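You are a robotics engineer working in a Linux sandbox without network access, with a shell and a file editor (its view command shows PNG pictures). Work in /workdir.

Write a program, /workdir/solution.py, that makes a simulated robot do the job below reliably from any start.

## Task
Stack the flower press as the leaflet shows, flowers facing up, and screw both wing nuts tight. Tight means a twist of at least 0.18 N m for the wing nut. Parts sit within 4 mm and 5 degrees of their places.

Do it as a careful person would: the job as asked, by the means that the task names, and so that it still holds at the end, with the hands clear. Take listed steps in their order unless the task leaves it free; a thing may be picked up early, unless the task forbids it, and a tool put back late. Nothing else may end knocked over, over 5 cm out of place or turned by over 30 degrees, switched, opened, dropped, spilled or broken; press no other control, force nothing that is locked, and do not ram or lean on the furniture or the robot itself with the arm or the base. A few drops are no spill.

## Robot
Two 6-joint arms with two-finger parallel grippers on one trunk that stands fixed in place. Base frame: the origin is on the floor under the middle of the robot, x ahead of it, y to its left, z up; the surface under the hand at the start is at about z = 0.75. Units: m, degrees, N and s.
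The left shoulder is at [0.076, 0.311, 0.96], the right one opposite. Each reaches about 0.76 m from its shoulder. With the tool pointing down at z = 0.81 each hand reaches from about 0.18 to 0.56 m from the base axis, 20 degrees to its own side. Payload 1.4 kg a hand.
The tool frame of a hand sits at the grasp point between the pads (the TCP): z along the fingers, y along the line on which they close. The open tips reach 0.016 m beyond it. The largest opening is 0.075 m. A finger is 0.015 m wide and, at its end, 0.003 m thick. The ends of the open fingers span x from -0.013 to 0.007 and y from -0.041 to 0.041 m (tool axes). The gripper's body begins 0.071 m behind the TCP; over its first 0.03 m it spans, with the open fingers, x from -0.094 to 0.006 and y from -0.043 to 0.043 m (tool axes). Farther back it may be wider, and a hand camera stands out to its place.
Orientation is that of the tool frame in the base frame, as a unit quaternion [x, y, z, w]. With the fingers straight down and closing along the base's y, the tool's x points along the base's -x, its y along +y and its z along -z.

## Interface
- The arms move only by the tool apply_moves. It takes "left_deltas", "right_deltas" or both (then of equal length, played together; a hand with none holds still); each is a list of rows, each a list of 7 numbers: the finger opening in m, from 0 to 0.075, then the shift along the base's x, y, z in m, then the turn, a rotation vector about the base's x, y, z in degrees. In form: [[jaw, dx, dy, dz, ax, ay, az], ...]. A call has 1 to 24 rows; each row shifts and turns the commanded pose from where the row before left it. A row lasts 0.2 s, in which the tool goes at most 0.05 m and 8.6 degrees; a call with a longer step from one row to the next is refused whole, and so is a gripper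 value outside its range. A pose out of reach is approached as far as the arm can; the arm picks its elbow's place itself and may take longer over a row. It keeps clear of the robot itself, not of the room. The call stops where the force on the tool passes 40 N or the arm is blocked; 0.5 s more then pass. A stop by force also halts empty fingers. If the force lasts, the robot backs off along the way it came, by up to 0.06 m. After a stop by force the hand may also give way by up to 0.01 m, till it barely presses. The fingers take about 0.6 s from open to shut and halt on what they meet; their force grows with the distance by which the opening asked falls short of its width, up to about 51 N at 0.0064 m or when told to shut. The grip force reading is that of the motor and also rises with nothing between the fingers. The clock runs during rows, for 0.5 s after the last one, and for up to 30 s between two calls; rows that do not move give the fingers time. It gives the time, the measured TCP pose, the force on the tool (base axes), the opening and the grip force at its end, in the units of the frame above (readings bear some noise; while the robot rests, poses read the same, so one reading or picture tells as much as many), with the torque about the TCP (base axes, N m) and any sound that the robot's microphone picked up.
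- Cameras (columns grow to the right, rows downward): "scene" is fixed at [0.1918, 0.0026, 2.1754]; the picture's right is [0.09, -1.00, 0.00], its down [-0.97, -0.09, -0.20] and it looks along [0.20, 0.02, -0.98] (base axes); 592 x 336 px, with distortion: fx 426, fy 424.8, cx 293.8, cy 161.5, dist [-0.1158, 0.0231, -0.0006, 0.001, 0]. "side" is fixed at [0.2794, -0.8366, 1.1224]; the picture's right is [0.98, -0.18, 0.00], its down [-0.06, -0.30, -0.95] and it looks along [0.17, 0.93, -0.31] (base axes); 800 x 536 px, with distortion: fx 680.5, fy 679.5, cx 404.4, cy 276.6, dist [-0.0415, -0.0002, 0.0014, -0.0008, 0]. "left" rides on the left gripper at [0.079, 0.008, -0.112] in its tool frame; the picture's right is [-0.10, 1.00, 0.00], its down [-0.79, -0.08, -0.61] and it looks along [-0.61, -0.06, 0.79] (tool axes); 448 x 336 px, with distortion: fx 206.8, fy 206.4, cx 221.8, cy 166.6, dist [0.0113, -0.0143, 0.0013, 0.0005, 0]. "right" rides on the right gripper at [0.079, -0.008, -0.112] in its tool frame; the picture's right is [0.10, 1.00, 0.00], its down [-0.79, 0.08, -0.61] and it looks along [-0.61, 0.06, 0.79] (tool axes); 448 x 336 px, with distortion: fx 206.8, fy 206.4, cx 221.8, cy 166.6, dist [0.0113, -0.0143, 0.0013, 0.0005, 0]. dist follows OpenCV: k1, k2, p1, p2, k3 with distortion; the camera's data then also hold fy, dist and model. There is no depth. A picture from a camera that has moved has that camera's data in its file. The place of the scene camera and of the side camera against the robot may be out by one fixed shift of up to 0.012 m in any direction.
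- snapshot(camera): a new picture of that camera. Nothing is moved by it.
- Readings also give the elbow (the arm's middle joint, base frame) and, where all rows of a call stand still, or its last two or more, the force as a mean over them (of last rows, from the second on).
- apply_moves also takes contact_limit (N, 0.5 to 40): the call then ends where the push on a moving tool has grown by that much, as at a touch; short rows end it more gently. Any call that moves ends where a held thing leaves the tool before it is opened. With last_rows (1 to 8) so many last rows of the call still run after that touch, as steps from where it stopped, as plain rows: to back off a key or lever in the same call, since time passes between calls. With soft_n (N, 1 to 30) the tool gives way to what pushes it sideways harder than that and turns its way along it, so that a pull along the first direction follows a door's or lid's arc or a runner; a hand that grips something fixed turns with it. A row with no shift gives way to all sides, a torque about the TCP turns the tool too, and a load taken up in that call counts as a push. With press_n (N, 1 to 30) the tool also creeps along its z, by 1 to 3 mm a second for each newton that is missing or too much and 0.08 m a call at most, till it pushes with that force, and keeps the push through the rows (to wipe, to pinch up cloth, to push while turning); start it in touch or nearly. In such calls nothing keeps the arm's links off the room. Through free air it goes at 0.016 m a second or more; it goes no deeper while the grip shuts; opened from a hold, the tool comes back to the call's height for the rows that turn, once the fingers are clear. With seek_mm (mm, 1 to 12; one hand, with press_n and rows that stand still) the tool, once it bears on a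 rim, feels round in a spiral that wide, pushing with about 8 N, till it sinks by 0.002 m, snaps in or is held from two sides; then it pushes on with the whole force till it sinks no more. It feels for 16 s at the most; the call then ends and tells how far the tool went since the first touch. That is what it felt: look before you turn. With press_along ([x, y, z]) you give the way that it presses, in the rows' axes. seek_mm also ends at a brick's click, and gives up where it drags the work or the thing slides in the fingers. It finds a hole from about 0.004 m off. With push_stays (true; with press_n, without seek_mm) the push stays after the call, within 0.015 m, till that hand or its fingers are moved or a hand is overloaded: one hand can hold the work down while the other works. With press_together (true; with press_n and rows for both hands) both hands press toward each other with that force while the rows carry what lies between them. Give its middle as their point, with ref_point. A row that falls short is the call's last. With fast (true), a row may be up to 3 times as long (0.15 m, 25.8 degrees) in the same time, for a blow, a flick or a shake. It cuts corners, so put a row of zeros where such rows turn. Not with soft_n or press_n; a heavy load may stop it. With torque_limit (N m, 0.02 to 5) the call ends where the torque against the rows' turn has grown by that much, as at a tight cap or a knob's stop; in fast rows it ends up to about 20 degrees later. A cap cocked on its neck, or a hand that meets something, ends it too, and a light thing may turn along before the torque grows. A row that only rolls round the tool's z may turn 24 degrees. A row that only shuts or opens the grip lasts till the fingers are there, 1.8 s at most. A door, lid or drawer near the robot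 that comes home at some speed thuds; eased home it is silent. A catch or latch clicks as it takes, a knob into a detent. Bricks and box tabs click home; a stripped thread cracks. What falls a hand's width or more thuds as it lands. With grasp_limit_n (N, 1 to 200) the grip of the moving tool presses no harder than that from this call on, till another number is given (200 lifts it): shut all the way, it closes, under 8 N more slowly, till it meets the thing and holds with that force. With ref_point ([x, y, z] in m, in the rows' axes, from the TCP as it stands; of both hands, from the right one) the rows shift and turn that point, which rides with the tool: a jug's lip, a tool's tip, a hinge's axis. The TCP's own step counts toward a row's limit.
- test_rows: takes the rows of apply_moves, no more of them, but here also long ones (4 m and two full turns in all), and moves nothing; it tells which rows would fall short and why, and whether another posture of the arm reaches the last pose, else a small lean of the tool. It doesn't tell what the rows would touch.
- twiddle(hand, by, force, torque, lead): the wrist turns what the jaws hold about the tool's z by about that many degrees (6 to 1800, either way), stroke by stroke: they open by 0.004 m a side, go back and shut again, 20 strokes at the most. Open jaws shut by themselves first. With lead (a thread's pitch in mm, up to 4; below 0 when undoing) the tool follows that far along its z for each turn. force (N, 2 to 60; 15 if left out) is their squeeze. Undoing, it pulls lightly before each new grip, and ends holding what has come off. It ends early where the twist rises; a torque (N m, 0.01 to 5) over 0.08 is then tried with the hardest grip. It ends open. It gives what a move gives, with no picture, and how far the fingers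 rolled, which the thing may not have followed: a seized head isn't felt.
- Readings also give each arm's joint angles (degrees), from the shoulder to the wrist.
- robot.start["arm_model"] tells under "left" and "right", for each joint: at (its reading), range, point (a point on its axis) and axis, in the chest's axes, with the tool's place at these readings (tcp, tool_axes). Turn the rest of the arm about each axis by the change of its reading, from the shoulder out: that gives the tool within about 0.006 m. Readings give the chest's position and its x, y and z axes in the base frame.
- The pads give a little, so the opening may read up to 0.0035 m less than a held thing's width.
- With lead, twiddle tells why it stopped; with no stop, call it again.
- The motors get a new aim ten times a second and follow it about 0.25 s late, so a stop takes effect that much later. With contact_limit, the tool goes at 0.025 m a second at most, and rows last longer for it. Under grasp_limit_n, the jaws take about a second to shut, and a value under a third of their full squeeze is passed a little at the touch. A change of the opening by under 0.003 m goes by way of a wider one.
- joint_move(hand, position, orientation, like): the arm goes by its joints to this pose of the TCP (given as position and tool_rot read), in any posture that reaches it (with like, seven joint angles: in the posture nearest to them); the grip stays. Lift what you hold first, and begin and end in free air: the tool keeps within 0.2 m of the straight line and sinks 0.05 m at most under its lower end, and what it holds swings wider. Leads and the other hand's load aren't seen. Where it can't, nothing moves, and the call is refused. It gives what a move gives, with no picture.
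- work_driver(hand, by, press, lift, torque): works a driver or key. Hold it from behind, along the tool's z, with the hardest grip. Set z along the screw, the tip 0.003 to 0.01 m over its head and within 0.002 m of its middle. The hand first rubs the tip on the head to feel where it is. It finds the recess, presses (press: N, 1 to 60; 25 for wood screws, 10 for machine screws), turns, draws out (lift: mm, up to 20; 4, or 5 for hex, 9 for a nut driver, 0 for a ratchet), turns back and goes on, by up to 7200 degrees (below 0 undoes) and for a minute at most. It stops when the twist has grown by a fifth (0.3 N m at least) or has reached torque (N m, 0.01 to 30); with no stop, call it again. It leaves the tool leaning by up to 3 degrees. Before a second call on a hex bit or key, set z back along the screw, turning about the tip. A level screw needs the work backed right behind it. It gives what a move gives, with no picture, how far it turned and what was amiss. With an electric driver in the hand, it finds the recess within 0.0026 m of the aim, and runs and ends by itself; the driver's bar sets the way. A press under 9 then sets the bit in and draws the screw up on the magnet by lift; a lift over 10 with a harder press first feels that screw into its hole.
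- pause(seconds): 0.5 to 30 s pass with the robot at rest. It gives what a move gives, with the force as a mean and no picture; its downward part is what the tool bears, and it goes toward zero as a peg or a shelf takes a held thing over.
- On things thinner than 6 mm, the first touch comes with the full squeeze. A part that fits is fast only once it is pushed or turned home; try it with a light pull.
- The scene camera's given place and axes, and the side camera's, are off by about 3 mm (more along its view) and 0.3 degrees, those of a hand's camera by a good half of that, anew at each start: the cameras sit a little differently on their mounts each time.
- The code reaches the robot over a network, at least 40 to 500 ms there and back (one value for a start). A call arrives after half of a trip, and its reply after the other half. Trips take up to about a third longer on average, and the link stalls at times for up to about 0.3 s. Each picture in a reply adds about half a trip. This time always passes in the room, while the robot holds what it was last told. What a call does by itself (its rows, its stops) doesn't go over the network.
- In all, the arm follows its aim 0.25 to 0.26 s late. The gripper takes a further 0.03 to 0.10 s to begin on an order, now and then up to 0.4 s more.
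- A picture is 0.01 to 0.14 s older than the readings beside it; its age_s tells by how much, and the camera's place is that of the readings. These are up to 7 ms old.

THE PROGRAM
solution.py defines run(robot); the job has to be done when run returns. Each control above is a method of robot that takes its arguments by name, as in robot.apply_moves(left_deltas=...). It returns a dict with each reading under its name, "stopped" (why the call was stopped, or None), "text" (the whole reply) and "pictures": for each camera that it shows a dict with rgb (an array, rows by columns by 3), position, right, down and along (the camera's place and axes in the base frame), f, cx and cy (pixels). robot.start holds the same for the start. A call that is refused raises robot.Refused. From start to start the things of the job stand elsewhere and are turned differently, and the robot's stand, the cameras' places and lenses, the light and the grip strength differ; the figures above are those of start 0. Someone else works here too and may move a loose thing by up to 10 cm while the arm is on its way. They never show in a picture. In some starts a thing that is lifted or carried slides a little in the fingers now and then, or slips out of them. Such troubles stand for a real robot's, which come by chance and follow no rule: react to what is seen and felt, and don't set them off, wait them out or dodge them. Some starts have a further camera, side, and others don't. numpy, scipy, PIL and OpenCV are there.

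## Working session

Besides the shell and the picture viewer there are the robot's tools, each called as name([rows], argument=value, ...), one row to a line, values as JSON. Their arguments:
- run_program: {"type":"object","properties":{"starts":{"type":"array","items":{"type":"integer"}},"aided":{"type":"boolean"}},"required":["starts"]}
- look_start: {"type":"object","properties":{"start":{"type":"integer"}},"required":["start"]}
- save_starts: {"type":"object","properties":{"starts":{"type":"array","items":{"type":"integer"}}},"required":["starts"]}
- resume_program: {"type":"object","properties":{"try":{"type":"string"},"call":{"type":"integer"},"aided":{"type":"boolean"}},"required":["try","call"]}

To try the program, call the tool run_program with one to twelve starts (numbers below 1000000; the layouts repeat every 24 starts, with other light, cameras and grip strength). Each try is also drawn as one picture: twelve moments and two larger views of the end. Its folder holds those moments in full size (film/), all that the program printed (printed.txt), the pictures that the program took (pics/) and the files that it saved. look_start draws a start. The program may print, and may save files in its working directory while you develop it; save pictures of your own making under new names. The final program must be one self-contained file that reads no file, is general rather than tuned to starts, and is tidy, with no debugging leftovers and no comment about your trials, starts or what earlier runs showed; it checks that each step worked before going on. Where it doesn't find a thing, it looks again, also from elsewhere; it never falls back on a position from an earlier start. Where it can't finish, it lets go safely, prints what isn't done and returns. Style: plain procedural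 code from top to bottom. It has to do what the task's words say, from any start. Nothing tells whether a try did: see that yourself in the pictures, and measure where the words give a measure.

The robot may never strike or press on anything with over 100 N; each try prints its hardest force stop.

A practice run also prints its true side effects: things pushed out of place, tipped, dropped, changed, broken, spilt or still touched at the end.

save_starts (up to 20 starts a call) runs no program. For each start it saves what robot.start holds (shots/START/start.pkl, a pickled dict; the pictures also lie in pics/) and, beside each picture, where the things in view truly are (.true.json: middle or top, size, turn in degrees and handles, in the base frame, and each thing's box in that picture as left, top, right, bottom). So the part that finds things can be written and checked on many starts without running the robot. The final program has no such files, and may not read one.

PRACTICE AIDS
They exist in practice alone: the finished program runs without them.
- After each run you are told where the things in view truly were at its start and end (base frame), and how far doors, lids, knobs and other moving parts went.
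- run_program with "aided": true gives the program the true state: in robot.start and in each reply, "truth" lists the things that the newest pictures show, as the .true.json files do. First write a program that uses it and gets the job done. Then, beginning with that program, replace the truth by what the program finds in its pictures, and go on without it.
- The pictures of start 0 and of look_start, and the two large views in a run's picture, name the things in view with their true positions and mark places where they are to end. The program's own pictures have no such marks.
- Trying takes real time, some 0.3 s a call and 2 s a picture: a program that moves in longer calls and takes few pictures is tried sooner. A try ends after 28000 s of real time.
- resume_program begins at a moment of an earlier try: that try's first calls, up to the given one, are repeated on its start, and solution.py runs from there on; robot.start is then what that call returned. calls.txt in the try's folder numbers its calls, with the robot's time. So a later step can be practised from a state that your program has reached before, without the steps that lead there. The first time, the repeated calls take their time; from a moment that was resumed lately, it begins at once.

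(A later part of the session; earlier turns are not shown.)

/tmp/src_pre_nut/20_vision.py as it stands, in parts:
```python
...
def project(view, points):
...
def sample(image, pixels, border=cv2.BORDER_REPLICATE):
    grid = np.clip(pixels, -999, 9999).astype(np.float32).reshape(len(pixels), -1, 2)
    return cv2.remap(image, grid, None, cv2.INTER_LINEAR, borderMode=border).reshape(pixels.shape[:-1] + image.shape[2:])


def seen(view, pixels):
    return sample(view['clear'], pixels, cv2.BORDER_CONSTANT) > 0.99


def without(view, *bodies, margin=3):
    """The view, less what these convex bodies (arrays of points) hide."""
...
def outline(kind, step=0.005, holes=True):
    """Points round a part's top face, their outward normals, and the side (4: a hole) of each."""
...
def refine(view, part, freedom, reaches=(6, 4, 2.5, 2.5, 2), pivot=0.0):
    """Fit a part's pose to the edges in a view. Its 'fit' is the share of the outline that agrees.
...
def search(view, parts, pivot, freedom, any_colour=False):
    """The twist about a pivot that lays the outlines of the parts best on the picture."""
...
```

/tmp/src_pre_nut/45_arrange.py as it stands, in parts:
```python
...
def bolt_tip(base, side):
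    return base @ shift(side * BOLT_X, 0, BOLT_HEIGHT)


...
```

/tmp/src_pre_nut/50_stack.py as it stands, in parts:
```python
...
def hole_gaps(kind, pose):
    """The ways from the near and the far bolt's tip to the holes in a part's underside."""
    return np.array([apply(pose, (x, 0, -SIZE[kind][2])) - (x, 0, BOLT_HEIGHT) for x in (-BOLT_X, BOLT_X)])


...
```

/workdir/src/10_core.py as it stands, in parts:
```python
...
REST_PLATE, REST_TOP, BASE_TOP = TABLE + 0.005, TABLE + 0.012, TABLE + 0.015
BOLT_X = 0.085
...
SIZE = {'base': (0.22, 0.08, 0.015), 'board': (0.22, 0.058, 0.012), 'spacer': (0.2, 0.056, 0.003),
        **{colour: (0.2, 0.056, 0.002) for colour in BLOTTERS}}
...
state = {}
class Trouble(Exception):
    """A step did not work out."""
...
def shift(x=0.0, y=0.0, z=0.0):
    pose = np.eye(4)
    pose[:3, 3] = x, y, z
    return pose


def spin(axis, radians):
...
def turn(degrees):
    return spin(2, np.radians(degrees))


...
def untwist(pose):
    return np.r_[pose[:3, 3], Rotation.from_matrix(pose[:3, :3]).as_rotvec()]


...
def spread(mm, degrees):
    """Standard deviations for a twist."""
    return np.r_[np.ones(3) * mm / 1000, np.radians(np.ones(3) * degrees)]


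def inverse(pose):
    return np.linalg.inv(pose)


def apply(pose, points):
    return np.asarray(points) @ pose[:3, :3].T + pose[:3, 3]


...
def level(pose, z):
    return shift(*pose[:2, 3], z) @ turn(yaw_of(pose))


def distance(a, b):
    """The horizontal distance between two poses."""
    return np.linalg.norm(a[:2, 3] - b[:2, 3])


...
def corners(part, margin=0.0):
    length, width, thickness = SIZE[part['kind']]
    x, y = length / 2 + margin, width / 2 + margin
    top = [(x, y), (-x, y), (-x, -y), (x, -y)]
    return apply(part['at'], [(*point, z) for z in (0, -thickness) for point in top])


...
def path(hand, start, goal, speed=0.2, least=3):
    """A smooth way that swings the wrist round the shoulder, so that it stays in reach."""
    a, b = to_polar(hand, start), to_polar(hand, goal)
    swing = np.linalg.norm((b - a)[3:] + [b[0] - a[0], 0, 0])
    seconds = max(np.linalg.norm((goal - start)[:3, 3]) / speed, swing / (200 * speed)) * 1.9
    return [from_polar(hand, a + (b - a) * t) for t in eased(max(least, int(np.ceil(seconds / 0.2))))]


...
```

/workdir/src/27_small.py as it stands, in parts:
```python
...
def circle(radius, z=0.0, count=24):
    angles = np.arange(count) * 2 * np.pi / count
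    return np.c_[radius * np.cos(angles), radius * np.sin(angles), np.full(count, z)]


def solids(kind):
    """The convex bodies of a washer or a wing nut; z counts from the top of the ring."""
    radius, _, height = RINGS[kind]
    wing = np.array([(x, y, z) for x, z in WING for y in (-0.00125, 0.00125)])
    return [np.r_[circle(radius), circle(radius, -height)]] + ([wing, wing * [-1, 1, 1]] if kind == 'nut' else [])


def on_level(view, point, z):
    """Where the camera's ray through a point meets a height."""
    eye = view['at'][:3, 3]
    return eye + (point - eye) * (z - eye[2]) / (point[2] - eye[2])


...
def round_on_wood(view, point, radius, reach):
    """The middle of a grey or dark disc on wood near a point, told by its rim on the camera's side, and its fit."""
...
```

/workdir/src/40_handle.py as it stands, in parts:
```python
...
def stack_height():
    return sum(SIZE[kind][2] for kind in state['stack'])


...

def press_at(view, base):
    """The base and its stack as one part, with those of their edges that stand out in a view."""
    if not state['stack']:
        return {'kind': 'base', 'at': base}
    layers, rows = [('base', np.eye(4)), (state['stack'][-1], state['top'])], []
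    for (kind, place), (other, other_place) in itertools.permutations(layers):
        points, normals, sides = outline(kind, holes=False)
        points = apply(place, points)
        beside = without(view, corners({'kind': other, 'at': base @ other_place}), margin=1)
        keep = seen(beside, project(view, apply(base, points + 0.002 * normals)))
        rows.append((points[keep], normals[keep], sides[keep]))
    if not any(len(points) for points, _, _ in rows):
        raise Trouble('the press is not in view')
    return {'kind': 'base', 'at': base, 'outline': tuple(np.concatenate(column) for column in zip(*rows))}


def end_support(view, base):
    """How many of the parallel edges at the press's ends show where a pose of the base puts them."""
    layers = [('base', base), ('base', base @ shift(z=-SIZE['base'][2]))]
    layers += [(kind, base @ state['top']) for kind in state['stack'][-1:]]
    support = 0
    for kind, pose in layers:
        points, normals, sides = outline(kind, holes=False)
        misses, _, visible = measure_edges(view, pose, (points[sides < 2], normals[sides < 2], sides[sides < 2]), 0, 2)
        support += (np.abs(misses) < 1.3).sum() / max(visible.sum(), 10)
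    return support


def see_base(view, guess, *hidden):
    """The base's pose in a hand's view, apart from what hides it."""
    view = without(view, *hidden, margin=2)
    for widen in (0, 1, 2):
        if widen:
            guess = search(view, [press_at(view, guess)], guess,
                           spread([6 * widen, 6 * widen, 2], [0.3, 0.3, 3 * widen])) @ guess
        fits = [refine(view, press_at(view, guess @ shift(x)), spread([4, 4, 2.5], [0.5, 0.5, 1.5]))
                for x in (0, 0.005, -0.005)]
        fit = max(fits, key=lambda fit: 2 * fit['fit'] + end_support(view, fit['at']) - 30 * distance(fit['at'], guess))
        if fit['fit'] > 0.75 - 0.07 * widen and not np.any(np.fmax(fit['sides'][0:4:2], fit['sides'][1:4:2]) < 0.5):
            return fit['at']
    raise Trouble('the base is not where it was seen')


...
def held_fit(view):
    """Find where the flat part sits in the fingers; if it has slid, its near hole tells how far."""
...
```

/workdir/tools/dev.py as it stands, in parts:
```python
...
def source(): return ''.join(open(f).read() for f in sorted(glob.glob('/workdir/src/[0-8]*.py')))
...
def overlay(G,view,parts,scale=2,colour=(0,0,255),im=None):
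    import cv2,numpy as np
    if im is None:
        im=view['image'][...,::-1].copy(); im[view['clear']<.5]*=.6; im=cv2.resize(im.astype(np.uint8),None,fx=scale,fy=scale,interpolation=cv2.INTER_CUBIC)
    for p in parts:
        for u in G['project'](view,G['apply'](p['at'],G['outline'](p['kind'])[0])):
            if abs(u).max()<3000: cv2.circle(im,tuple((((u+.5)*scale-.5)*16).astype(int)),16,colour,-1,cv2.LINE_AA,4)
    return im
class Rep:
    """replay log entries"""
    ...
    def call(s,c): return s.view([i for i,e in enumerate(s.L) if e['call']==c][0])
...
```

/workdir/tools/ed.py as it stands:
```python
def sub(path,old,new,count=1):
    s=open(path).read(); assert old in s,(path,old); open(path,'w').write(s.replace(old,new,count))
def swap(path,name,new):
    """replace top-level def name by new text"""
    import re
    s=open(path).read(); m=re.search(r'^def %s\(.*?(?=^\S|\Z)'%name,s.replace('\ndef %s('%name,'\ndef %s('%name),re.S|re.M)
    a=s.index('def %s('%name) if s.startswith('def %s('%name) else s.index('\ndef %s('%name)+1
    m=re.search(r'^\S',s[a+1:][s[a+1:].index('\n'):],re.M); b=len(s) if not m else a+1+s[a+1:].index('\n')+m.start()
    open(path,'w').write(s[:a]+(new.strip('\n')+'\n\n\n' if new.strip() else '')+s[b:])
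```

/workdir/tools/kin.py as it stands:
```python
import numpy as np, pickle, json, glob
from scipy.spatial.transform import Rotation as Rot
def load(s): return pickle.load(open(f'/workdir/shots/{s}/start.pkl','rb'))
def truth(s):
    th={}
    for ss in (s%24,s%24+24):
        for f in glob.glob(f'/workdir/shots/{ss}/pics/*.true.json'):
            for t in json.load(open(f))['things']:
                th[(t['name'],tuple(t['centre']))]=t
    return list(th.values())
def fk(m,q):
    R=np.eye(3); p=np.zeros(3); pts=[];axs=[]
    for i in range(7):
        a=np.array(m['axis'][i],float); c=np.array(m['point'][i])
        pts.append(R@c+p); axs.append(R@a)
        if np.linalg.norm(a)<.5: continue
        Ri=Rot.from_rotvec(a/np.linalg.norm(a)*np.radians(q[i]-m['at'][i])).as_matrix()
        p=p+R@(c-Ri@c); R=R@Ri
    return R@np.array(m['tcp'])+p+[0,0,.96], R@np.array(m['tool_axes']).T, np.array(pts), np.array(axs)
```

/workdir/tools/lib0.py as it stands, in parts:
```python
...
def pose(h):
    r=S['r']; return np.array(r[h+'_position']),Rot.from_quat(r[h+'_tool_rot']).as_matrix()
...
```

```bash
cd /workdir; sed -n '40,48p;85,122p;125,134p' runs/030_start0/say.txt | cut -c1-130; cat tools/sb0.py; python3 tools/sb0.py 1.5 030_start0:227 030_start0:229 030_start0:232 030_start0:241 030_start0:230 030_start0:402
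```

```text
[227 496s] own [[-5.1, -87.0, 31.0], [-5.4, -85.3, 40.5]] lag [0.7, 1.7, 1.0]
[229 499s] own [[5.1, -0.0, 23.0], [4.7, -1.5, 33.8]] lag [0.2, -0.4, 0.9]
[230 499s]    far [[5.3, 0.1, 23.6], [5.1, -0.6, 33.1]] [0.826, 0.839]
[232 502s] own [[0.2, -0.0, 15.6], [-0.2, -0.6, 27.4]] lag [0.4, -0.5, 3.4]
[234 505s] own [[-3.8, 2.6, 6.8], [-4.2, 1.7, 18.9]] lag [2.2, 0.5, 4.5]
[236 509s] own [[2.8, -1.0, -7.5], [2.1, -1.0, 8.1]] lag [1.2, 0.2, 4.5]
[237 509s] own [[3.6, -1.0, -7.8], [2.8, -1.0, 8.1]] lag [1.2, 0.2, 4.5]
[238 509s]    far [[3.5, -1.0, -8.1], [2.7, -0.7, 8.6]] [0.796, 0.812]
[241 513s] TROUBLE the base is not where it was seen
[387 813s] own [[-3.9, -87.7, 30.6], [-4.2, -87.3, 40.8]] lag [0.1, 0.3, 0.5]
[389 816s] own [[4.6, 0.3, 25.4], [4.3, 0.9, 35.5]] lag [-0.1, -1.0, 2.7]
[390 816s]    far [[4.8, 0.2, 25.6], [4.5, 2.0, 34.6]] [0.828, 0.841]
[392 819s] own [[0.8, -0.3, 13.4], [0.4, -1.0, 24.4]] lag [-0.4, -1.4, 3.0]
[394 822s] own [[-4.7, 2.0, 6.4], [-5.1, 0.6, 17.9]] lag [1.4, 0.8, 3.4]
[396 826s] own [[0.1, -0.0, -6.3], [-0.3, -1.1, 4.5]] lag [1.2, 0.4, 3.6]
[397 826s] own [[-0.6, -0.1, -6.0], [-0.9, -1.2, 4.5]] lag [1.2, 0.4, 3.6]
[398 826s]    far [[-0.5, -0.2, -6.1], [-0.7, -1.6, 3.7]] [0.796, 0.811]
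[401 830s] own [[-22.8, 0.0, -21.1], [-23.1, -1.2, -10.0]] lag [0.8, -0.1, 3.6]
[402 830s] TROUBLE the far end of the spacer is not seen
[420 872s] plan left spacer r 0.451 score -4.7 [92. 30.  0.]
[423 881s] look left spacer ('0.99', [-1.2, 0.1, -0.1, 0.14, -0.14, -0.24])
[437 911s] own [[-1.8, -86.7, 31.8], [-2.1, -86.2, 41.6]] lag [-0.6, 0.5, 1.3]
[439 914s] own [[3.8, -0.1, 22.9], [3.5, -0.3, 32.8]] lag [-1.3, -0.7, 1.7]
[440 914s]    far [[3.8, -0.1, 22.9], [3.6, 0.4, 31.4]] [0.825, 0.838]
[442 916s] own [[-12.4, 0.2, 13.9], [-12.9, -0.7, 26.3]] lag [-1.4, -1.3, 1.6]
[444 920s] own [[-4.2, 2.5, 9.0], [-4.7, 2.4, 21.8]] lag [0.6, 0.2, 4.7]
[446 924s] own [[1.1, 0.2, 2.2], [0.5, 0.4, 15.6]] lag [1.0, -0.6, 13.6]
[448 928s] own [[0.5, -0.6, 2.0], [-0.1, -0.4, 15.7]] lag [0.3, -0.6, 13.6]
[450 932s] own [[-0.5, 0.4, 2.1], [-1.1, 0.2, 15.7]] lag [0.8, -0.7, 13.7]
[452 936s] own [[-0.6, -0.3, 2.1], [-1.1, -0.4, 15.5]] lag [0.9, -0.6, 13.6]
[454 940s] own [[0.4, 1.3, 2.0], [-0.1, 1.9, 15.9]] lag [1.4, -0.9, 13.6]
[456 944s] own [[0.4, -1.4, 2.2], [-0.2, -1.2, 15.9]] lag [0.3, -1.3, 13.7]
[458 948s] own [[-0.3, -0.4, 2.0], [-0.9, 0.2, 15.8]] lag [0.4, -1.8, 13.2]
[460 952s] own [[-0.8, -0.0, 2.2], [-1.4, 0.5, 15.8]] lag [0.1, -1.2, 13.6]
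[462 955s] own [[-0.9, 1.7, 2.1], [-1.5, 2.4, 15.6]] lag [0.8, -1.2, 13.6]
[464 959s] own [[1.6, 0.7, 2.1], [1.1, 1.4, 16.0]] lag [0.9, -1.6, 13.6]
[466 963s] own [[-1.2, -1.2, 2.0], [-1.8, -0.4, 15.9]] lag [1.0, -0.9, 13.6]
[468 967s] own [[2.0, -0.3, 2.0], [1.4, 0.2, 15.7]] lag [1.2, -1.8, 13.4]
[470 971s] own [[-1.0, -1.0, 2.0], [-1.6, -0.6, 15.3]] lag [-0.6, -2.0, 13.6]
[472 975s] own [[-1.2, 0.6, 2.1], [-1.8, 1.3, 15.6]] lag [0.5, -2.2, 13.2]
[474 979s] own [[-0.2, 1.3, 2.0], [-0.7, 2.4, 15.7]] lag [0.9, -1.7, 13.5]
[476 983s] own [[0.4, -1.8, 2.1], [-0.1, -0.6, 15.6]] lag [0.4, -1.5, 13.6]
[478 987s] own [[-1.1, -0.8, 2.1], [-1.6, -0.4, 15.6]] lag [-0.1, -2.5, 13.5]
[480 991s] own [[-0.1, 0.5, 2.2], [-0.6, 1.5, 15.7]] lag [0.6, -1.7, 13.6]
[482 995s] own [[-1.7, 0.2, 2.2], [-2.2, 0.7, 15.5]] lag [0.6, -2.4, 13.6]
[484 999s] own [[0.9, -1.2, 2.2], [0.4, -0.3, 15.7]] lag [0.6, -1.8, 13.6]
[484 999s] TROUBLE the spacer does not go on the bolt
[520 1079s] own [[0.9, -86.9, 30.8], [0.6, -86.3, 40.8]] lag [-1.0, -1.8, 0.6]
[522 1082s] own [[3.6, -0.3, 24.0], [3.3, -0.1, 34.4]] lag [-1.9, -2.0, 1.6]
[523 1082s]    far [[3.7, -0.4, 24.0], [3.4, 0.7, 33.5]] [0.826, 0.84]
[525 1084s] own [[1.5, 0.2, 15.7], [1.1, -0.6, 26.3]] lag [-1.7, -3.6, 3.6]
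[527 1088s] own [[-4.6, 1.2, 5.8], [-5.0, 1.0, 17.0]] lag [-0.7, -1.0, 3.8]
[529 1091s] own [[2.1, 0.9, -7.3], [1.4, 0.6, 8.1]] lag [-0.1, -1.3, 3.6]
[530 1091s] own [[2.5, 1.0, -7.6], [1.8, 0.3, 8.1]] lag [-0.1, -1.3, 3.6]
[531 1091s]    far [[2.5, 1.0, -7.0], [1.9, -0.1, 7.2]] [0.796, 0.811]
[534 1096s] own [[-13.4, -0.3, -20.1], [-13.8, -2.1, -10.0]] lag [-0.5, -3.4, 4.4]
[535 1096s] TROUBLE the far end of the spacer is not seen
# see_base replay: sb0.py scale run:call ...
import sys; sys.path.insert(0,'/workdir/tools')
from dev import *
exec(source())
_r=refine; FS=[]; ARG=[]
def refine(*a,**k):
    f=_r(*a,**k); FS.append(f); return f
_sb=see_base
def see_base(v,g,*h):
    FS.clear(); ARG[:]=[v,g,h,None,[]]
    try: ARG[3]=_sb(v,g,*h)
    finally: ARG[4]=list(FS)
    return ARG[3]
def replay(R,i):
    e=R.L[i]; tag=e['tag']; ARG.clear()
    try:
        if tag=='seen_from_far_end':
            v=R.view(i-1)
            if state['held']: k=state['held']['kind']; p=inverse(R.L[i]['extra']['base'])@held_fit(v)['at']
            else: k=state['stack'][-1]; p=shift(z=stack_height())
            v=R.view(i); see_base(v,state['watched'],*([corners({'kind':k,'at':state['watched']@p},.003)] if state['held'] else []))
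        else:
            v=R.view(i); see_base(v,level(state['base'],BASE_TOP),*([corners(held_fit(v),.001)] if tag=='held_over_base' else []))
    except Trouble: pass
    return list(ARG)
if __name__=='__main__':
  ims=[]; SC=float(sys.argv[1])
  for a in sys.argv[2:]:
    run,c=a.split(':'); R=Rep(globals(),run); i=[i for i,e in enumerate(R.L) if e['call']==int(c)][0]; v,g,h,b,fs=replay(R,i)
    print(a,R.e['tag'],b is not None,[(round(float(f['fit']),2),f['sides'][:4].round(1).tolist(),(untwist(inverse(g)@f['at'])[:3]*1e3).round(1).tolist()) for f in fs[:3]])
    v=without(v,*h,margin=2); im=overlay(globals(),v,[],SC); f=next((f for f in fs if f['at'] is b),fs[0])
    o=f.get('outline') or outline('base'); m,_,vis=measure_edges(v,f['at'],o,.015,2)
    for u,mi,vi in zip(project(v,apply(f['at'],o[0])),m,vis):
        if vi: cv2.circle(im,tuple((((u+.5)*SC-.5)*16).astype(int)),24,(0,255,0) if abs(mi)<1 else (0,0,255),-1,cv2.LINE_AA,4)
    t=min((bolt_tip(f['at'],s)[:3,3] for s in(1,-1)),key=lambda p:np.linalg.norm(p-v['tool'][:3,3])); c=project(v,t)
    cv2.circle(im,tuple((((c+.5)*SC-.5)*16).astype(int)),32,(255,0,0),-1,cv2.LINE_AA,4)
    ims.append(cv2.getRectSubPix(im,(500,420),(float(c[0]*SC),float(c[1]*SC-20))))
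  while len(ims)%3: ims.append(ims[0]*0)
  cv2.imwrite('view/a.png',np.vstack([np.hstack(ims[i:i+3]) for i in range(0,len(ims),3)]))
030_start0:227 held_over_base True [(0.99, [nan, 1.0, 1.0, 1.0], [3.8, 2.9, -0.3]), (0.99, [nan, 1.0, 1.0, 1.0], [4.0, 2.9, -0.3]), (0.73, [nan, 0.0, 1.0, 1.0], [-5.0, 2.9, -0.4])]
030_start0:229 held_over_base True [(0.96, [nan, 0.9, 1.0, 1.0], [-2.7, -0.3, -1.4]), (0.87, [nan, 0.6, 1.0, 1.0], [11.1, -0.6, -1.3]), (0.96, [nan, 0.9, 1.0, 1.0], [-2.8, -0.4, -1.4])]
030_start0:232 held_over_base True [(0.89, [nan, 0.7, 1.0, 1.0], [-0.2, 0.0, -1.2]), (0.66, [nan, 0.1, 1.0, 1.0], [9.1, -0.1, -1.1]), (0.89, [nan, 0.7, 1.0, 1.0], [-0.3, 0.0, -1.2])]
030_start0:241 held_over_base False [(0.67, [nan, 0.5, 1.0, 0.9], [-0.3, 0.4, -1.1]), (0.67, [nan, 0.5, 1.0, 0.9], [0.0, 0.7, -1.2]), (0.67, [nan, 0.5, 1.0, 0.9], [-0.5, 0.4, -1.1])]
030_start0:230 seen_from_far_end True [(1.0, [1.0, nan, 1.0, 1.0], [-0.1, 0.1, -0.3]), (1.0, [1.0, nan, 1.0, 1.0], [0.0, 0.1, -0.1]), (1.0, [1.0, nan, 1.0, 1.0], [-0.2, 0.1, -0.5])]
030_start0:402 seen_from_far_end True [(1.0, [1.0, nan, 1.0, 1.0], [0.1, 0.1, 0.2]), (1.0, [1.0, nan, 1.0, 1.0], [0.2, 0.1, 0.3]), (1.0, [1.0, nan, 1.0, 1.0], [0.1, 0.1, 0.0])]
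```

View /workdir/view/a.png

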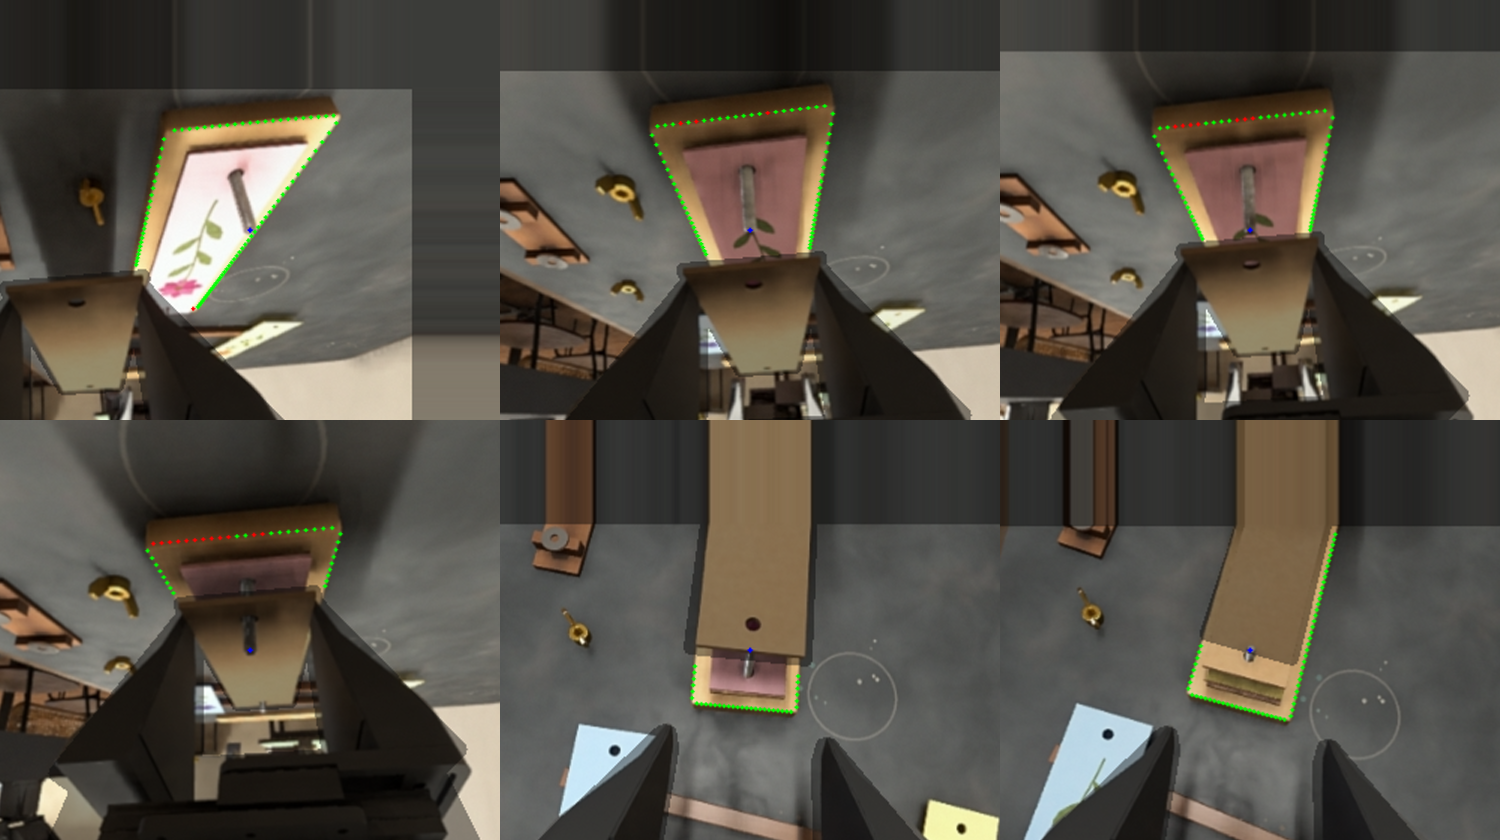

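```bash
cd /workdir; cp -r src /tmp/src_pre_profile; cat > tools/sb2.py <<'E'
# see_base consistency over runs: sb2.py srcdir out runs...
import sys; sys.path.insert(0,'/workdir/tools')
from dev import *
exec(''.join(open(f).read() for f in sorted(glob.glob(sys.argv[1]+'/[0-8]*.py'))))
out=[]
for run in sys.argv[3:]:
    R=Rep(globals(),run); n=0; last=None
    for i,e in enumerate(R.L):
        tag=e['tag']
        if tag not in('held_over_base','gap_now','check_top','take_nut','put_on_washer','watch_far_bolt','carry_base','locate_base'): 
            if tag!='seen_from_far_end': last=None
            continue
        if tag=='gap_now':
            n+=1
            if n>30 and i%5: continue
        v=R.view(i); g=level(state['base'],BASE_TOP); row=dict(run=run,call=e['call'],tag=tag)
        if tag=='held_over_base' and last is not None and distance(last,g)<.02: g=level(last,BASE_TOP)
        try:
            hid=[]
            if tag=='held_over_base': part=held_fit(v); hid=[corners(part,.001)]
            b=see_base(v,g,*hid); row['dx']=(inverse(g)@b)[0,3]*1e3
            if hid: row['gap']=hole_gaps(part['kind'],inverse(b)@part['at'])[0]*1e3; row['follow']=last is not None; last=b
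            elif tag in('gap_now','put_on_washer','take_nut'):
                side=min((1,-1),key=lambda k:distance(bolt_tip(g,k),v['tool'])); t=on_level(v,bolt_tip(b,side)[:3,3],.805); h=state['held']; w=h and h['kind']=='washer'
                if h: v=without(v,*[apply(v['tool']@h['at'],x) for x in solids(h['kind'])],margin=2)
                p,f=round_on_wood(v,t+[0,0,-.011 if w else -.009],.004 if w else .01,.01)
                if f>.5: row['mark']=(p-t)[:2]@b[:2,:2]*1e3
        except Trouble: row['fail']=1
        out.append(row)
pickle.dump(out,open(sys.argv[2],'wb'))
E
cat > tools/sb3.py <<'E'
import pickle,sys,numpy as np
for f in sys.argv[1:]:
    O=pickle.load(open(f,'rb')); print('==',f,len(O),'fails',[(o['run'][1:3]+'/'+o['run'][9:],o['call'],o['tag'][:5]) for o in O if 'fail' in o][:25])
    name=lambda o:o['run'][1:3]+'/'+o['run'][9:]+':%d'%o['call']
    for label,rows,key in(('threaded x',[o for o in O if 'gap' in o and o['gap'][2]<-4],lambda o:o['gap'][0]),('threaded y',[o for o in O if 'gap' in o and o['gap'][2]<-4],lambda o:o['gap'][1]),('jump',[o for o in O if o.get('follow')],lambda o:o['dx']),('mark x',[o for o in O if 'mark' in o and o['tag']!='take_nut'],lambda o:o['mark'][0])):
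        a=np.array([key(o) for o in rows]); print(label,len(a),'mean %.2f'%a.mean(),np.percentile(abs(a),[50,75,90,97,100]).round(2),[name(o)+'=%.1f'%key(o) for o in sorted(rows,key=lambda o:-abs(key(o)))[:6]])
E
python3 - <<'E'
import sys; sys.path.insert(0,'tools')
from ed import *
f='src/40_handle.py'
swap(f,'end_support','''
def end_edges(view, base):
    """Rows of points along those of the parallel edges at the press's ends that a view shows."""
    plates = sum(SIZE[kind][2] for kind in state['stack'] if kind != 'board')
    bodies = [('board', plates, stack_height()), ('spacer', 0, plates), ('base', -SIZE['base'][2], 0)]
    eye, edges = apply(inverse(base), view['at'][:3, 3]), []
    for kind, low, high in [body for body in bodies if body[2] > body[1]]:
        x, y = np.array(SIZE[kind][:2]) / 2
        for end in (1, -1):
            for z in (high, low) if eye[0] * end > x else (high,):
                points = apply(base, [(end * x, across, z) for across in np.linspace(0.004 - y, y - 0.004, 25)])
                edges.append(points[seen(view, project(view, points))])
        view = without(view, apply(base, list(itertools.product((x, -x), (y, -y), (low, high)))), margin=1)
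    return [points for points in edges if len(points) > 6]


def slide_to_ends(view, base):
    """The base, slid along its length to where the edges at its ends show best; and how well they do.

    Each edge is averaged along itself, so that it counts even in the hand's shadow.
    """
    slides = np.linspace(-0.012, 0.012, 121)
    shade, shown, weights = np.log(view['image'] + 12), [], []
    for points in end_edges(view, base):
        pixels = project(view, points + slides[:, None, None] * base[:3, 0])
        along, moved = pixels[60, -1] - pixels[60, 0], pixels[-1, 0] - pixels[0, 0]
        across = np.array([along[1], -along[0]]) / np.linalg.norm(along)
        valid = (seen(view, pixels + across) & seen(view, pixels - across))[..., None]
        step = (sample(shade, pixels + across) - sample(shade, pixels - across)) * valid
        step = np.linalg.norm(step.sum(1), axis=1) / np.maximum(valid.sum((1, 2)), 6)
        shown.append(step / (step + 0.2))
        weights.append(min(abs(moved @ across) / 20, 1) * np.sqrt(len(points) / 25))
    if sum(weights) < 0.1:
        return base, 0
    shown = np.average(shown, axis=0, weights=weights)
    best = (shown - 0.1 * (slides / 0.008) ** 2).argmax()
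    return base @ shift(slides[best]), shown[best]
''')
swap(f,'see_base','''
def see_base(view, guess, *hidden):
    """The base's pose in a hand's view, apart from what hides it."""
    view = without(view, *hidden, margin=2)
    for widen in (0, 1, 2):
        if widen:
            guess = search(view, [press_at(view, guess)], guess,
                           spread([6 * widen, 6 * widen, 2], [0.3, 0.3, 3 * widen])) @ guess
        fit = refine(view, press_at(view, guess, ends=False), spread([0.1, 4, 2.5], [0.5, 0.5, 1.5]))
        slid, shown = slide_to_ends(view, fit['at'])
        if fit['fit'] > 0.78 - 0.06 * widen and shown > 0.33:
            return refine(view, press_at(view, slid), spread([0.15, 1, 1], 0.3), (1.5, 1.5))['at']
    raise Trouble('the base is not where it was seen')
''')
swap(f,'press_at','''
def press_at(view, base, ends=True):
    """The base and its stack as one part, with those of their edges that stand out in a view."""
    layers, rows = [('base', np.eye(4))] + [(kind, state['top']) for kind in state['stack'][-1:]], []
    for kind, place in layers:
        points, normals, sides = outline(kind, holes=False)
        points = apply(place, points)
        beside = without(view, *(corners({'kind': other, 'at': base @ at}) for other, at in layers if other != kind), margin=1)
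        keep = (seen(beside, project(view, apply(base, points + 0.002 * normals))) | (len(layers) == 1)) & (ends | (sides > 1))
        rows.append((points[keep], normals[keep], sides[keep]))
    if not any(len(points) for points, _, _ in rows):
        raise Trouble('the press is not in view')
    return {'kind': 'base', 'at': base, 'outline': tuple(np.concatenate(column) for column in zip(*rows))}
''')
E
RUNS="030_start0 030_start1 030_start2 030_start3 030_start4 030_start5 026_start1 025_start3 023_start7"
(python3 tools/sb2.py /tmp/src_pre_profile /tmp/old.pkl $RUNS &  python3 tools/sb2.py src /tmp/new.pkl $RUNS; wait); python3 tools/sb3.py /tmp/old.pkl /tmp/new.pkl
```

```text
== /tmp/old.pkl 1001 fails [('30/0', 241, 'held_')]
threaded x 227 mean -0.20 [ 0.46  0.81  1.29  2.61 22.78] ['30/0:401=-22.8', '30/0:534=-13.4', '30/0:237=3.6', '30/3:452=2.8', '30/3:455=2.8', '30/0:236=2.8']
threaded y 227 mean -0.23 [0.6  0.87 1.08 1.29 1.5 ] ['30/4:184=-1.5', '30/4:185=-1.5', '30/3:452=-1.5', '30/3:449=-1.5', '30/3:455=-1.4', '23/7:458=-1.4']
jump 493 mean -0.02 [ 0.23  0.76  1.58  2.43 23.19] ['30/0:401=23.2', '30/0:534=15.2', '30/0:442=13.1', '30/5:174=-3.3', '30/0:711=-3.3', '30/5:449=-2.9']
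mark x 155 mean 0.50 [0.88 6.19 8.24 8.37 8.74] ['30/1:668=8.7', '30/1:571=8.6', '30/1:598=8.5', '30/1:620=8.5', '30/1:683=8.4', '30/1:590=8.4']
== /tmp/new.pkl 1001 fails [('30/0', 718, 'held_'), ('30/0', 719, 'held_'), ('30/0', 723, 'held_'), ('30/1', 139, 'held_'), ('30/1', 179, 'held_'), ('30/1', 220, 'held_'), ('30/1', 222, 'held_'), ('30/1', 223, 'held_'), ('30/1', 227, 'held_'), ('30/1', 301, 'held_'), ('30/1', 351, 'held_'), ('30/1', 353, 'held_'), ('30/1', 355, 'held_'), ('30/1', 356, 'held_'), ('30/1', 448, 'held_'), ('30/1', 450, 'held_'), ('30/1', 452, 'held_'), ('30/1', 453, 'held_'), ('30/1', 485, 'held_'), ('30/1', 488, 'held_'), ('30/1', 490, 'held_'), ('30/1', 492, 'held_'), ('30/1', 493, 'held_'), ('30/1', 497, 'held_'), ('30/2', 242, 'held_')]
threaded x 121 mean -0.44 [0.62 1.05 2.25 3.76 6.03] ['30/3:267=-6.0', '25/3:366=-5.3', '25/3:365=-4.9', '30/0:678=-3.9', '25/3:370=-3.7', '30/0:237=3.6']
threaded y 121 mean -0.13 [0.52 0.93 1.08 1.23 1.44] ['30/3:449=-1.4', '25/3:143=-1.3', '25/3:142=-1.3', '30/1:186=-1.2', '30/3:137=-1.2', '30/0:682=1.2']
jump 330 mean -0.14 [ 0.4   1.2   2.03  2.72 10.7 ] ['30/4:426=-10.7', '30/0:677=3.8', '30/0:529=3.6', '30/3:267=3.6', '30/5:174=-3.4', '30/0:711=-3.4']
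mark x 155 mean 0.03 [0.46 0.68 0.9  1.09 2.52] ['30/5:606=-2.5', '25/3:531=1.8', '25/3:589=1.8', '23/7:674=-1.1', '30/4:595=-1.1', '30/2:579=-1.1']
```

```bash
cd /workdir; cat > tools/sb4.py <<'E'
# profile viewer: sb4.py run:call ...
import sys; sys.path.insert(0,'/workdir/tools')
from dev import *
exec(source().replace("    shown = np.average(shown, axis=0","    DBG.append((list(shown),weights,view,base))\n    shown = np.average(shown, axis=0"))
DBG=[]; ims=[]; SC=2.2
for a in sys.argv[1:]:
    run,c=a.split(':'); R=Rep(globals(),run); v=R.call(int(c)); g=level(state['base'],BASE_TOP); DBG.clear(); hid=[]
    if R.e['tag']=='held_over_base': part=held_fit(v); hid=[corners(part,.001)]
    try: b=see_base(v,g,*hid)
    except Trouble: b=None
    S,W,vv,b0=DBG[0]; print(a,b is not None and (untwist(inverse(g)@b)*[1e3,1e3,1e3,57,57,57]).round(1),(untwist(inverse(g)@b0)*[1e3,1e3,1e3,57,57,57]).round(1),np.round(W,2),hid and b is not None and (hole_gaps(part['kind'],inverse(b)@part['at'])[0]*1e3).round(1))
    b=b0 if b is None else b
    im=overlay(globals(),{**vv,'image':255*(vv['image']/255)**.6},[],SC)
    for e in end_edges(vv,b):
        for u in project(vv,e[::3]): cv2.circle(im,tuple((((u+.5)*SC-.5)*16).astype(int)),20,(0,255,0),-1,cv2.LINE_AA,4)
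    t=min((bolt_tip(b,s)[:3,3] for s in(1,-1)),key=lambda p:np.linalg.norm(p-v['tool'][:3,3])); c=project(v,t-[0,0,.04]); u=project(v,t); cv2.circle(im,tuple((((u+.5)*SC-.5)*16).astype(int)),32,(255,0,0),-1,cv2.LINE_AA,4)
    im=cv2.getRectSubPix(im,(400,330),(float(c[0]*SC),float(c[1]*SC))); pl=np.full((110,400,3),255,np.uint8)
    for s,col in zip(S,[(255,0,0),(0,160,0),(0,0,255),(200,0,200),(0,180,180),(0,0,0)]*3): cv2.polylines(pl,[np.c_[np.arange(121)*3.3,105-100*s].astype(np.int32)],False,col)
    cv2.line(pl,(198,0),(198,110),(128,128,128)); cv2.putText(pl,a,(3,12),0,.45,(0,0,0)); ims.append(np.vstack([im,pl]))
while len(ims)%4: ims.append(ims[0]*0)
cv2.imwrite('view/a.png',np.vstack([np.hstack(ims[i:i+4]) for i in range(0,len(ims),4)]))
E
python3 tools/sb4.py 030_start3:267 025_start3:366 030_start0:678 030_start0:237 030_start4:426 030_start1:139 030_start0:401 030_start3:452
```

```text
030_start3:267 [ 3.6 -1.3 -0.1  0.   0.1 -0.6] [-0.  -0.6  0.  -0.  -0.  -0.2] [1. 1. 1. 1.] [ -6.   -0.  -23.2]
025_start3:366 [ 3.  -0.4 -0.1 -0.   0.1 -0.2] [-0.  -0.4 -0.1 -0.   0.  -0.2] [1. 1. 1. 1.] [-5.3  1.1 -9.3]
030_start0:678 [ 3.8 -0.  -1.1  0.  -0.1 -0. ] [-0.  -0.  -1.1  0.  -0.1 -0. ] [1. 1. 1. 1.] [-3.9 -0.5 -8.5]
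030_start0:237 [ 0.4 -0.5 -1.3 -0.  -0.1 -0.1] [-0.  -0.5 -1.3  0.  -0.1 -0.1] [1. 1. 1. 1.] [ 3.6 -1.  -7.8]
030_start4:426 [-0.  -0.1  2.5 -0.1  0.1 -0.1] [ 0.  -0.2  2.5 -0.   0.1 -0.1] [1. 1. 1. 1.] [-0.5  0.3 -7.9]
030_start1:139 False [ 0.  -0.8 -1.3  0.  -0.1 -0.1] [1. 1.] False
030_start0:401 [ 2.6 -0.2 -0.9  0.  -0.1 -0.1] [-0.  -0.1 -0.8  0.  -0.1 -0.1] [1. 1. 1. 1.] [ -2.2  -0.1 -20.6]
030_start3:452 False [ 0.  -1.2 -0.8 -0.  -0.1 -0. ] [1. 1. 1.] False
```

View /workdir/view/a.png

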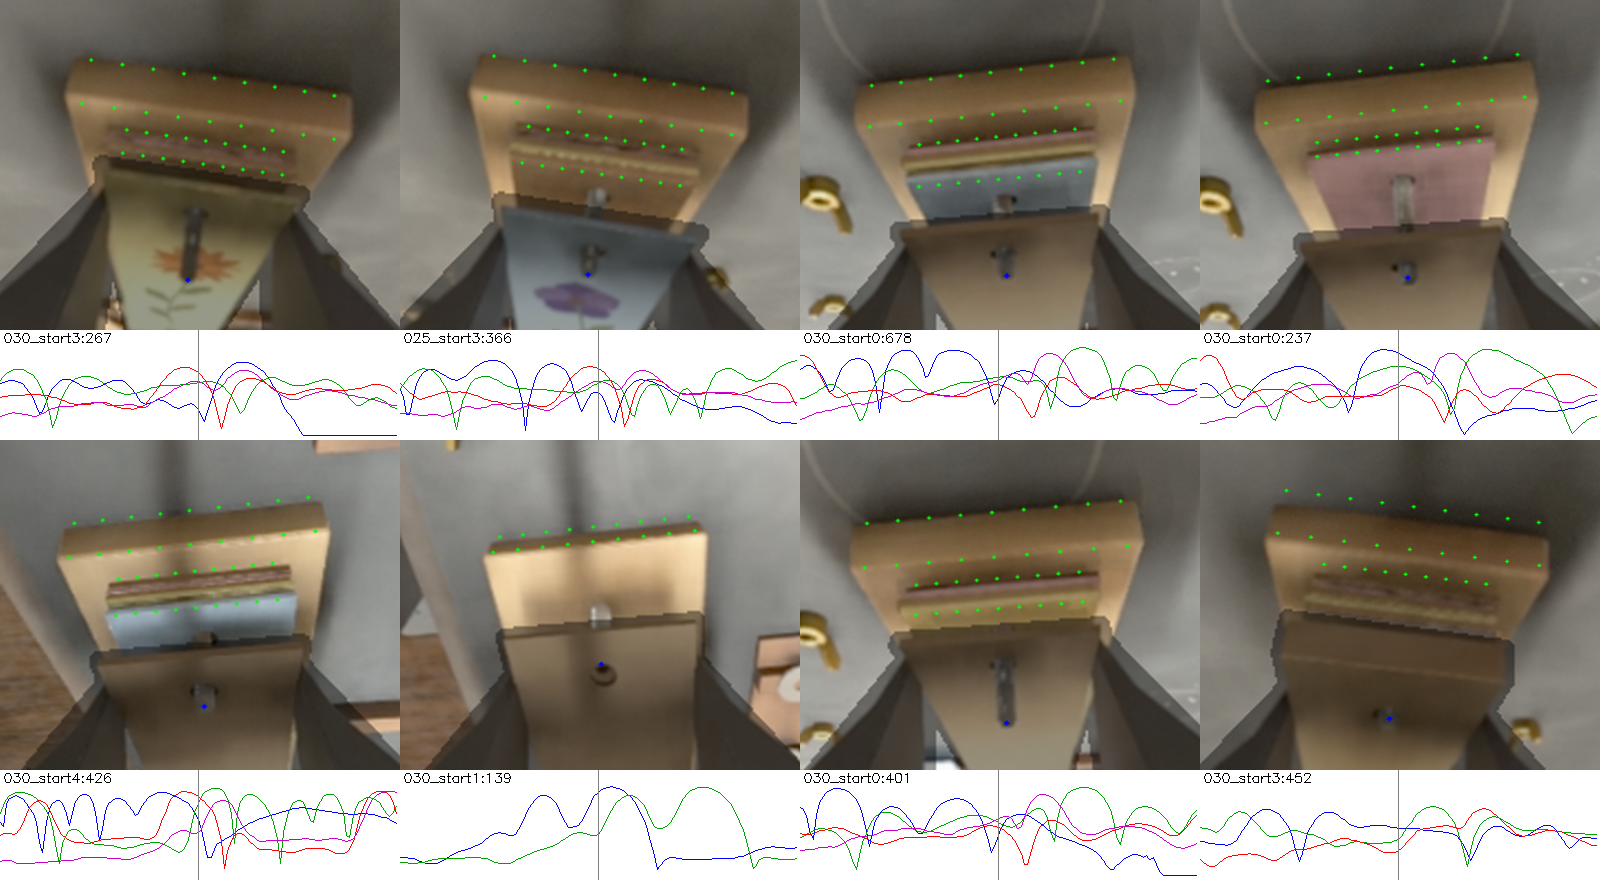

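```bash
cd /workdir; python3 - <<'E'
import sys; sys.path.insert(0,'tools')
from ed import *
f='src/40_handle.py'
swap(f,'see_base','''
def see_base(view, guess, *hidden):
    """The base's pose in a hand's view, apart from what hides it."""
    view = without(view, *hidden, margin=2)
    for widen in (0, 1, 2):
        if widen:
            guess = search(view, [press_at(view, guess)], guess,
                           spread([6 * widen, 6 * widen, 2], [0.3, 0.3, 3 * widen])) @ guess
        fit = refine(view, press_at(view, guess, ends=False), spread([0.1, 4, 2.5], [0.5, 0.5, 1.5]))
        slid, shown = slide_to_ends(view, fit['at'])
        fit = refine(view, press_at(view, slid), spread([1.5, 2, 2], [0.5, 0.5, 1]), (4, 2.5, 2.5, 2))
        if fit['fit'] > 0.75 - 0.1 * widen and np.any(fit['sides'][2:4] > 0.5) and shown > 0.3:
            return fit['at']
    raise Trouble('the base is not where it was seen')
''')
E
cat > tools/fw1.py <<'E'
# watcher's x versus own x
import sys; sys.path.insert(0,'/workdir/tools')
from dev import *
exec(source())
out=[]
for run in sys.argv[2:]:
    R=Rep(globals(),run)
    for i,e in enumerate(R.L):
        if e['tag']!='seen_from_far_end' or not e['extra']['held']: continue
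        try: v=R.view(i-1); part=held_fit(v); kind=part['kind']; pose=inverse(see_base(v,level(state['base'],BASE_TOP),corners(part,.001)))@part['at']
        except Trouble: continue
        v=R.view(i); p={'kind':kind,'at':state['watched']@pose}
        try: w=see_base(v,state['watched'],corners(p,.005))
        except Trouble: print('fail',run,e['call']); continue
        fr=spread([2,.5,1.5],[1.5,2,1])
        starts=[w@pose@shift(-BOLT_X+x)@spin(1,-t)@turn(y)@shift(BOLT_X) for t in np.radians([0,3,-3,7,11]) for y in(0,1.5,-1.5) for x in(0,)]
        f=max((refine(v,{**p,'at':s},fr,(6,4,2.5,2),-BOLT_X) for s in starts),key=lambda f:np.nansum(f['sides']*[1,0,.5,.5,1]))
        out.append((run,e['call'],hole_gaps(kind,pose)[0]*1e3,hole_gaps(kind,inverse(w)@f['at'])*1e3,f['sides']))
pickle.dump(out,open(sys.argv[1],'wb'))
E
RUNS="030_start0 030_start1 030_start2 030_start3 030_start4 030_start5 026_start1 025_start3 023_start7"
(python3 tools/fw1.py /tmp/fw.pkl $RUNS &  python3 tools/sb2.py src /tmp/new.pkl $RUNS; wait); python3 tools/sb3.py /tmp/new.pkl; python3 - <<'E'
import pickle,numpy as np
O=pickle.load(open('/tmp/fw.pkl','rb')); T=[o for o in O if o[2][2]<-3.5]
a=np.array([[o[2][0],o[3][0,0]] for o in T]); print(len(T),a.mean(0),np.percentile(abs(a),[50,75,90,97,100],axis=0).T.round(2))
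for o in sorted(T,key=lambda o:-max(abs(o[2][0]),abs(o[3][0,0])))[:14]: print(o[0],o[1],o[2].round(1),o[3].round(1).tolist(),o[4].round(1))
d=np.array([o[2][0]-o[3][0,0] for o in O if o[2][2]>5]); print('first looks',d.mean(),np.percentile(abs(d),[50,75,90,97,100]).round(2))
E
```

```text
fail 030_start0 159
fail 030_start0 290
fail 030_start0 402
fail 030_start0 535
fail 030_start0 586
fail 030_start0 683
fail 030_start0 712
fail 030_start0 720
fail 030_start0 724
fail 030_start1 147
fail 030_start1 309
fail 030_start1 361
fail 030_start1 403
fail 030_start2 486
fail 030_start2 490
fail 030_start4 148
fail 030_start4 232
fail 030_start4 329
fail 030_start5 147
fail 030_start5 187
fail 030_start5 227
fail 030_start5 327
fail 030_start5 368
fail 030_start5 421
fail 030_start5 458
fail 030_start5 462
fail 026_start1 147
fail 026_start1 188
fail 026_start1 284
fail 026_start1 337
fail 026_start1 381
fail 026_start1 473
== /tmp/new.pkl 1001 fails [('30/0', 677, 'held_'), ('30/0', 678, 'held_'), ('30/1', 488, 'held_'), ('30/1', 490, 'held_'), ('30/1', 492, 'held_'), ('30/1', 493, 'held_'), ('30/1', 497, 'held_'), ('30/4', 465, 'held_'), ('30/4', 467, 'held_'), ('30/4', 468, 'held_'), ('26/1', 476, 'held_'), ('23/7', 549, 'held_'), ('23/7', 551, 'held_'), ('23/7', 552, 'held_'), ('23/7', 555, 'held_')]
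threaded x 217 mean -0.45 [ 0.44  0.82  1.36  3.1  13.27] ['30/0:534=-13.3', '30/0:529=-12.6', '30/0:530=-12.2', '30/4:431=-11.9', '30/4:427=-11.8', '30/4:426=-11.7']
threaded y 217 mean -0.22 [0.6  0.86 1.1  1.33 1.51] ['30/4:184=-1.5', '30/3:449=-1.5', '30/4:185=-1.5', '30/3:452=-1.5', '30/3:455=-1.4', '23/7:458=-1.4']
jump 479 mean -0.08 [ 0.26  0.79  1.7   2.47 13.78] ['30/0:529=13.8', '30/0:711=-3.5', '30/5:174=-3.4', '30/5:449=-3.0', '30/0:614=-3.0', '30/0:331=-2.9']
mark x 155 mean 0.21 [0.49 0.81 1.25 1.66 2.52] ['30/5:606=-2.5', '25/3:589=2.2', '25/3:531=2.0', '26/1:529=1.8', '26/1:798=1.7', '26/1:658=1.7']
117 [-0.19693674  1.24933581] [[ 0.45  0.87  1.42  2.71 12.12]
 [ 1.36  2.04  3.02  3.35 13.44]]
030_start0 531 [-12.1   0.9  -8. ] [[-13.4, 0.9, -8.0], [-14.2, -0.0, 8.4]] [0.1 nan 0.8 0.9 0. ]
030_start4 432 [  1.5   0.1 -17.2] [[4.2, 0.3, -16.4], [3.5, -0.6, -1.3]] [1.  nan 0.7 1.  0.8]
030_start1 458 [  1.   -0.6 -17.1] [[3.7, -0.4, -17.1], [3.0, -1.1, -1.8]] [1.  nan 1.  0.5 0.6]
030_start0 238 [ 3.4 -1.1 -7.7] [[3.3, -1.0, -7.9], [2.5, -0.7, 8.4]] [1.  nan 0.5 0.4 0.9]
030_start2 395 [  0.2  -0.6 -21.5] [[3.4, -0.6, -21.0], [2.6, -0.2, -5.1]] [1.  nan 1.  0.4 0.9]
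030_start2 209 [ -0.4  -0.3 -20.1] [[3.3, -0.2, -18.9], [2.5, -0.6, -2.6]] [1.  nan 0.9 0.6 0.7]
030_start0 348 [ -0.3  -1.2 -21.6] [[3.3, -1.3, -20.7], [2.5, -1.1, -3.9]] [1.  nan 1.  0.6 0.8]
030_start1 454 [ 0.6  0.6 -6.9] [[3.3, 0.4, -6.5], [2.7, 0.6, 7.2]] [1.  nan 1.  0.8 0.8]
030_start0 200 [ -0.   -1.2 -24.2] [[3.2, -1.2, -23.5], [2.5, -1.3, -7.6]] [1.  nan 1.  0.5 1. ]
030_start5 143 [ 0.2  0.6 -7.4] [[3.1, 0.6, -7.2], [2.6, 1.8, 6.3]] [1.  nan 0.6 0.5 0.8]
030_start5 183 [-0.2 -0.1 -7.8] [[3.1, -0.0, -7.0], [2.5, 0.4, 7.6]] [1.  nan 0.7 0.8 0.8]
030_start5 323 [ 0.3  0.7 -7.6] [[3.1, 0.6, -7.5], [2.4, 1.2, 7.2]] [1.  nan 0.4 0.6 0.8]
030_start5 278 [-0.6 -0.2 -7.3] [[3.0, -0.2, -6.6], [2.3, -1.1, 9.2]] [0.9 nan 1.  0.7 0.8]
030_start3 450 [  2.6  -1.5 -11.7] [[2.9, -1.6, -11.3], [2.3, -2.1, 3.8]] [ 1. nan  1.  1.  1.]
first looks -1.4893370758462214 [1.33 2.01 3.15 3.45 3.86]
```

```bash
cd /workdir; cp src/40_handle.py /tmp/40_handle_profile.py; cp /tmp/src_pre_profile/40_handle.py src/; python3 - <<'E'
import sys; sys.path.insert(0,'tools')
from ed import *
f='src/40_handle.py'
sub(f,'''def see_base(view, guess, *hidden):
    """The base's pose in a hand's view, apart from what hides it."""
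    view = without(view, *hidden, margin=2)
''','''def see_base(view, guess, *hidden, just_seen=False):
    """The base's pose in a hand's view, apart from what hides it.

    If it was just seen from about here, its long sides are enough: its end may lie in the hand's shadow.
    """
    view = without(view, *hidden, margin=2)
    if just_seen:
        fit = refine(view, press_at(view, guess), spread([1.5, 3, 2.5], [0.5, 0.5, 1]), (4, 2.5, 2.5, 2))
        if np.any(fit['sides'][2:4] > 0.7) and fit['fit'] > 0.4 and distance(fit['at'], guess) < 0.005:
            return fit['at']
''')
s=open('tools/sb2.py').read().replace("b=see_base(v,g,*hid);","b=see_base(v,g,*hid,**({'just_seen':True} if sys.argv[1]=='src' and (last is not None and hid and n2>1) else {}));")
s=s.replace("        if tag=='held_over_base' and last","        n2=(n2+1 if last is not None else 0) if tag=='held_over_base' else 0\n        if tag=='held_over_base' and last")
open('tools/sb2.py','w').write(s)
E
(python3 tools/sb2.py src /tmp/new1.pkl 030_start0 030_start1 030_start2 030_start3 &  python3 tools/sb2.py src /tmp/new2.pkl 030_start4 030_start5 026_start1 025_start3 023_start7; wait); python3 -c "
import pickle; pickle.dump(pickle.load(open('/tmp/new1.pkl','rb'))+pickle.load(open('/tmp/new2.pkl','rb')),open('/tmp/new.pkl','wb'))"; python3 tools/sb3.py /tmp/new.pkl
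```

```text
== /tmp/new.pkl 1001 fails []
threaded x 228 mean -0.02 [0.46 0.82 1.24 2.3  3.43] ['30/0:237=3.4', '30/3:452=3.3', '30/3:455=3.0', '30/3:449=2.9', '25/3:185=-2.6', '30/0:236=2.6']
threaded y 228 mean -0.23 [0.6  0.86 1.1  1.29 1.5 ] ['30/4:185=-1.5', '30/4:184=-1.5', '30/3:449=-1.4', '30/3:452=-1.4', '23/7:458=-1.4', '30/3:455=-1.4']
jump 494 mean -0.12 [0.23 0.61 1.53 2.36 3.27] ['30/5:174=-3.3', '30/0:711=-3.3', '30/5:449=-2.9', '30/0:614=-2.8', '30/0:331=-2.7', '30/0:522=-2.7']
mark x 155 mean 0.50 [0.88 6.19 8.24 8.37 8.74] ['30/1:668=8.7', '30/1:571=8.6', '30/1:598=8.5', '30/1:620=8.5', '30/1:683=8.4', '30/1:590=8.4']
```

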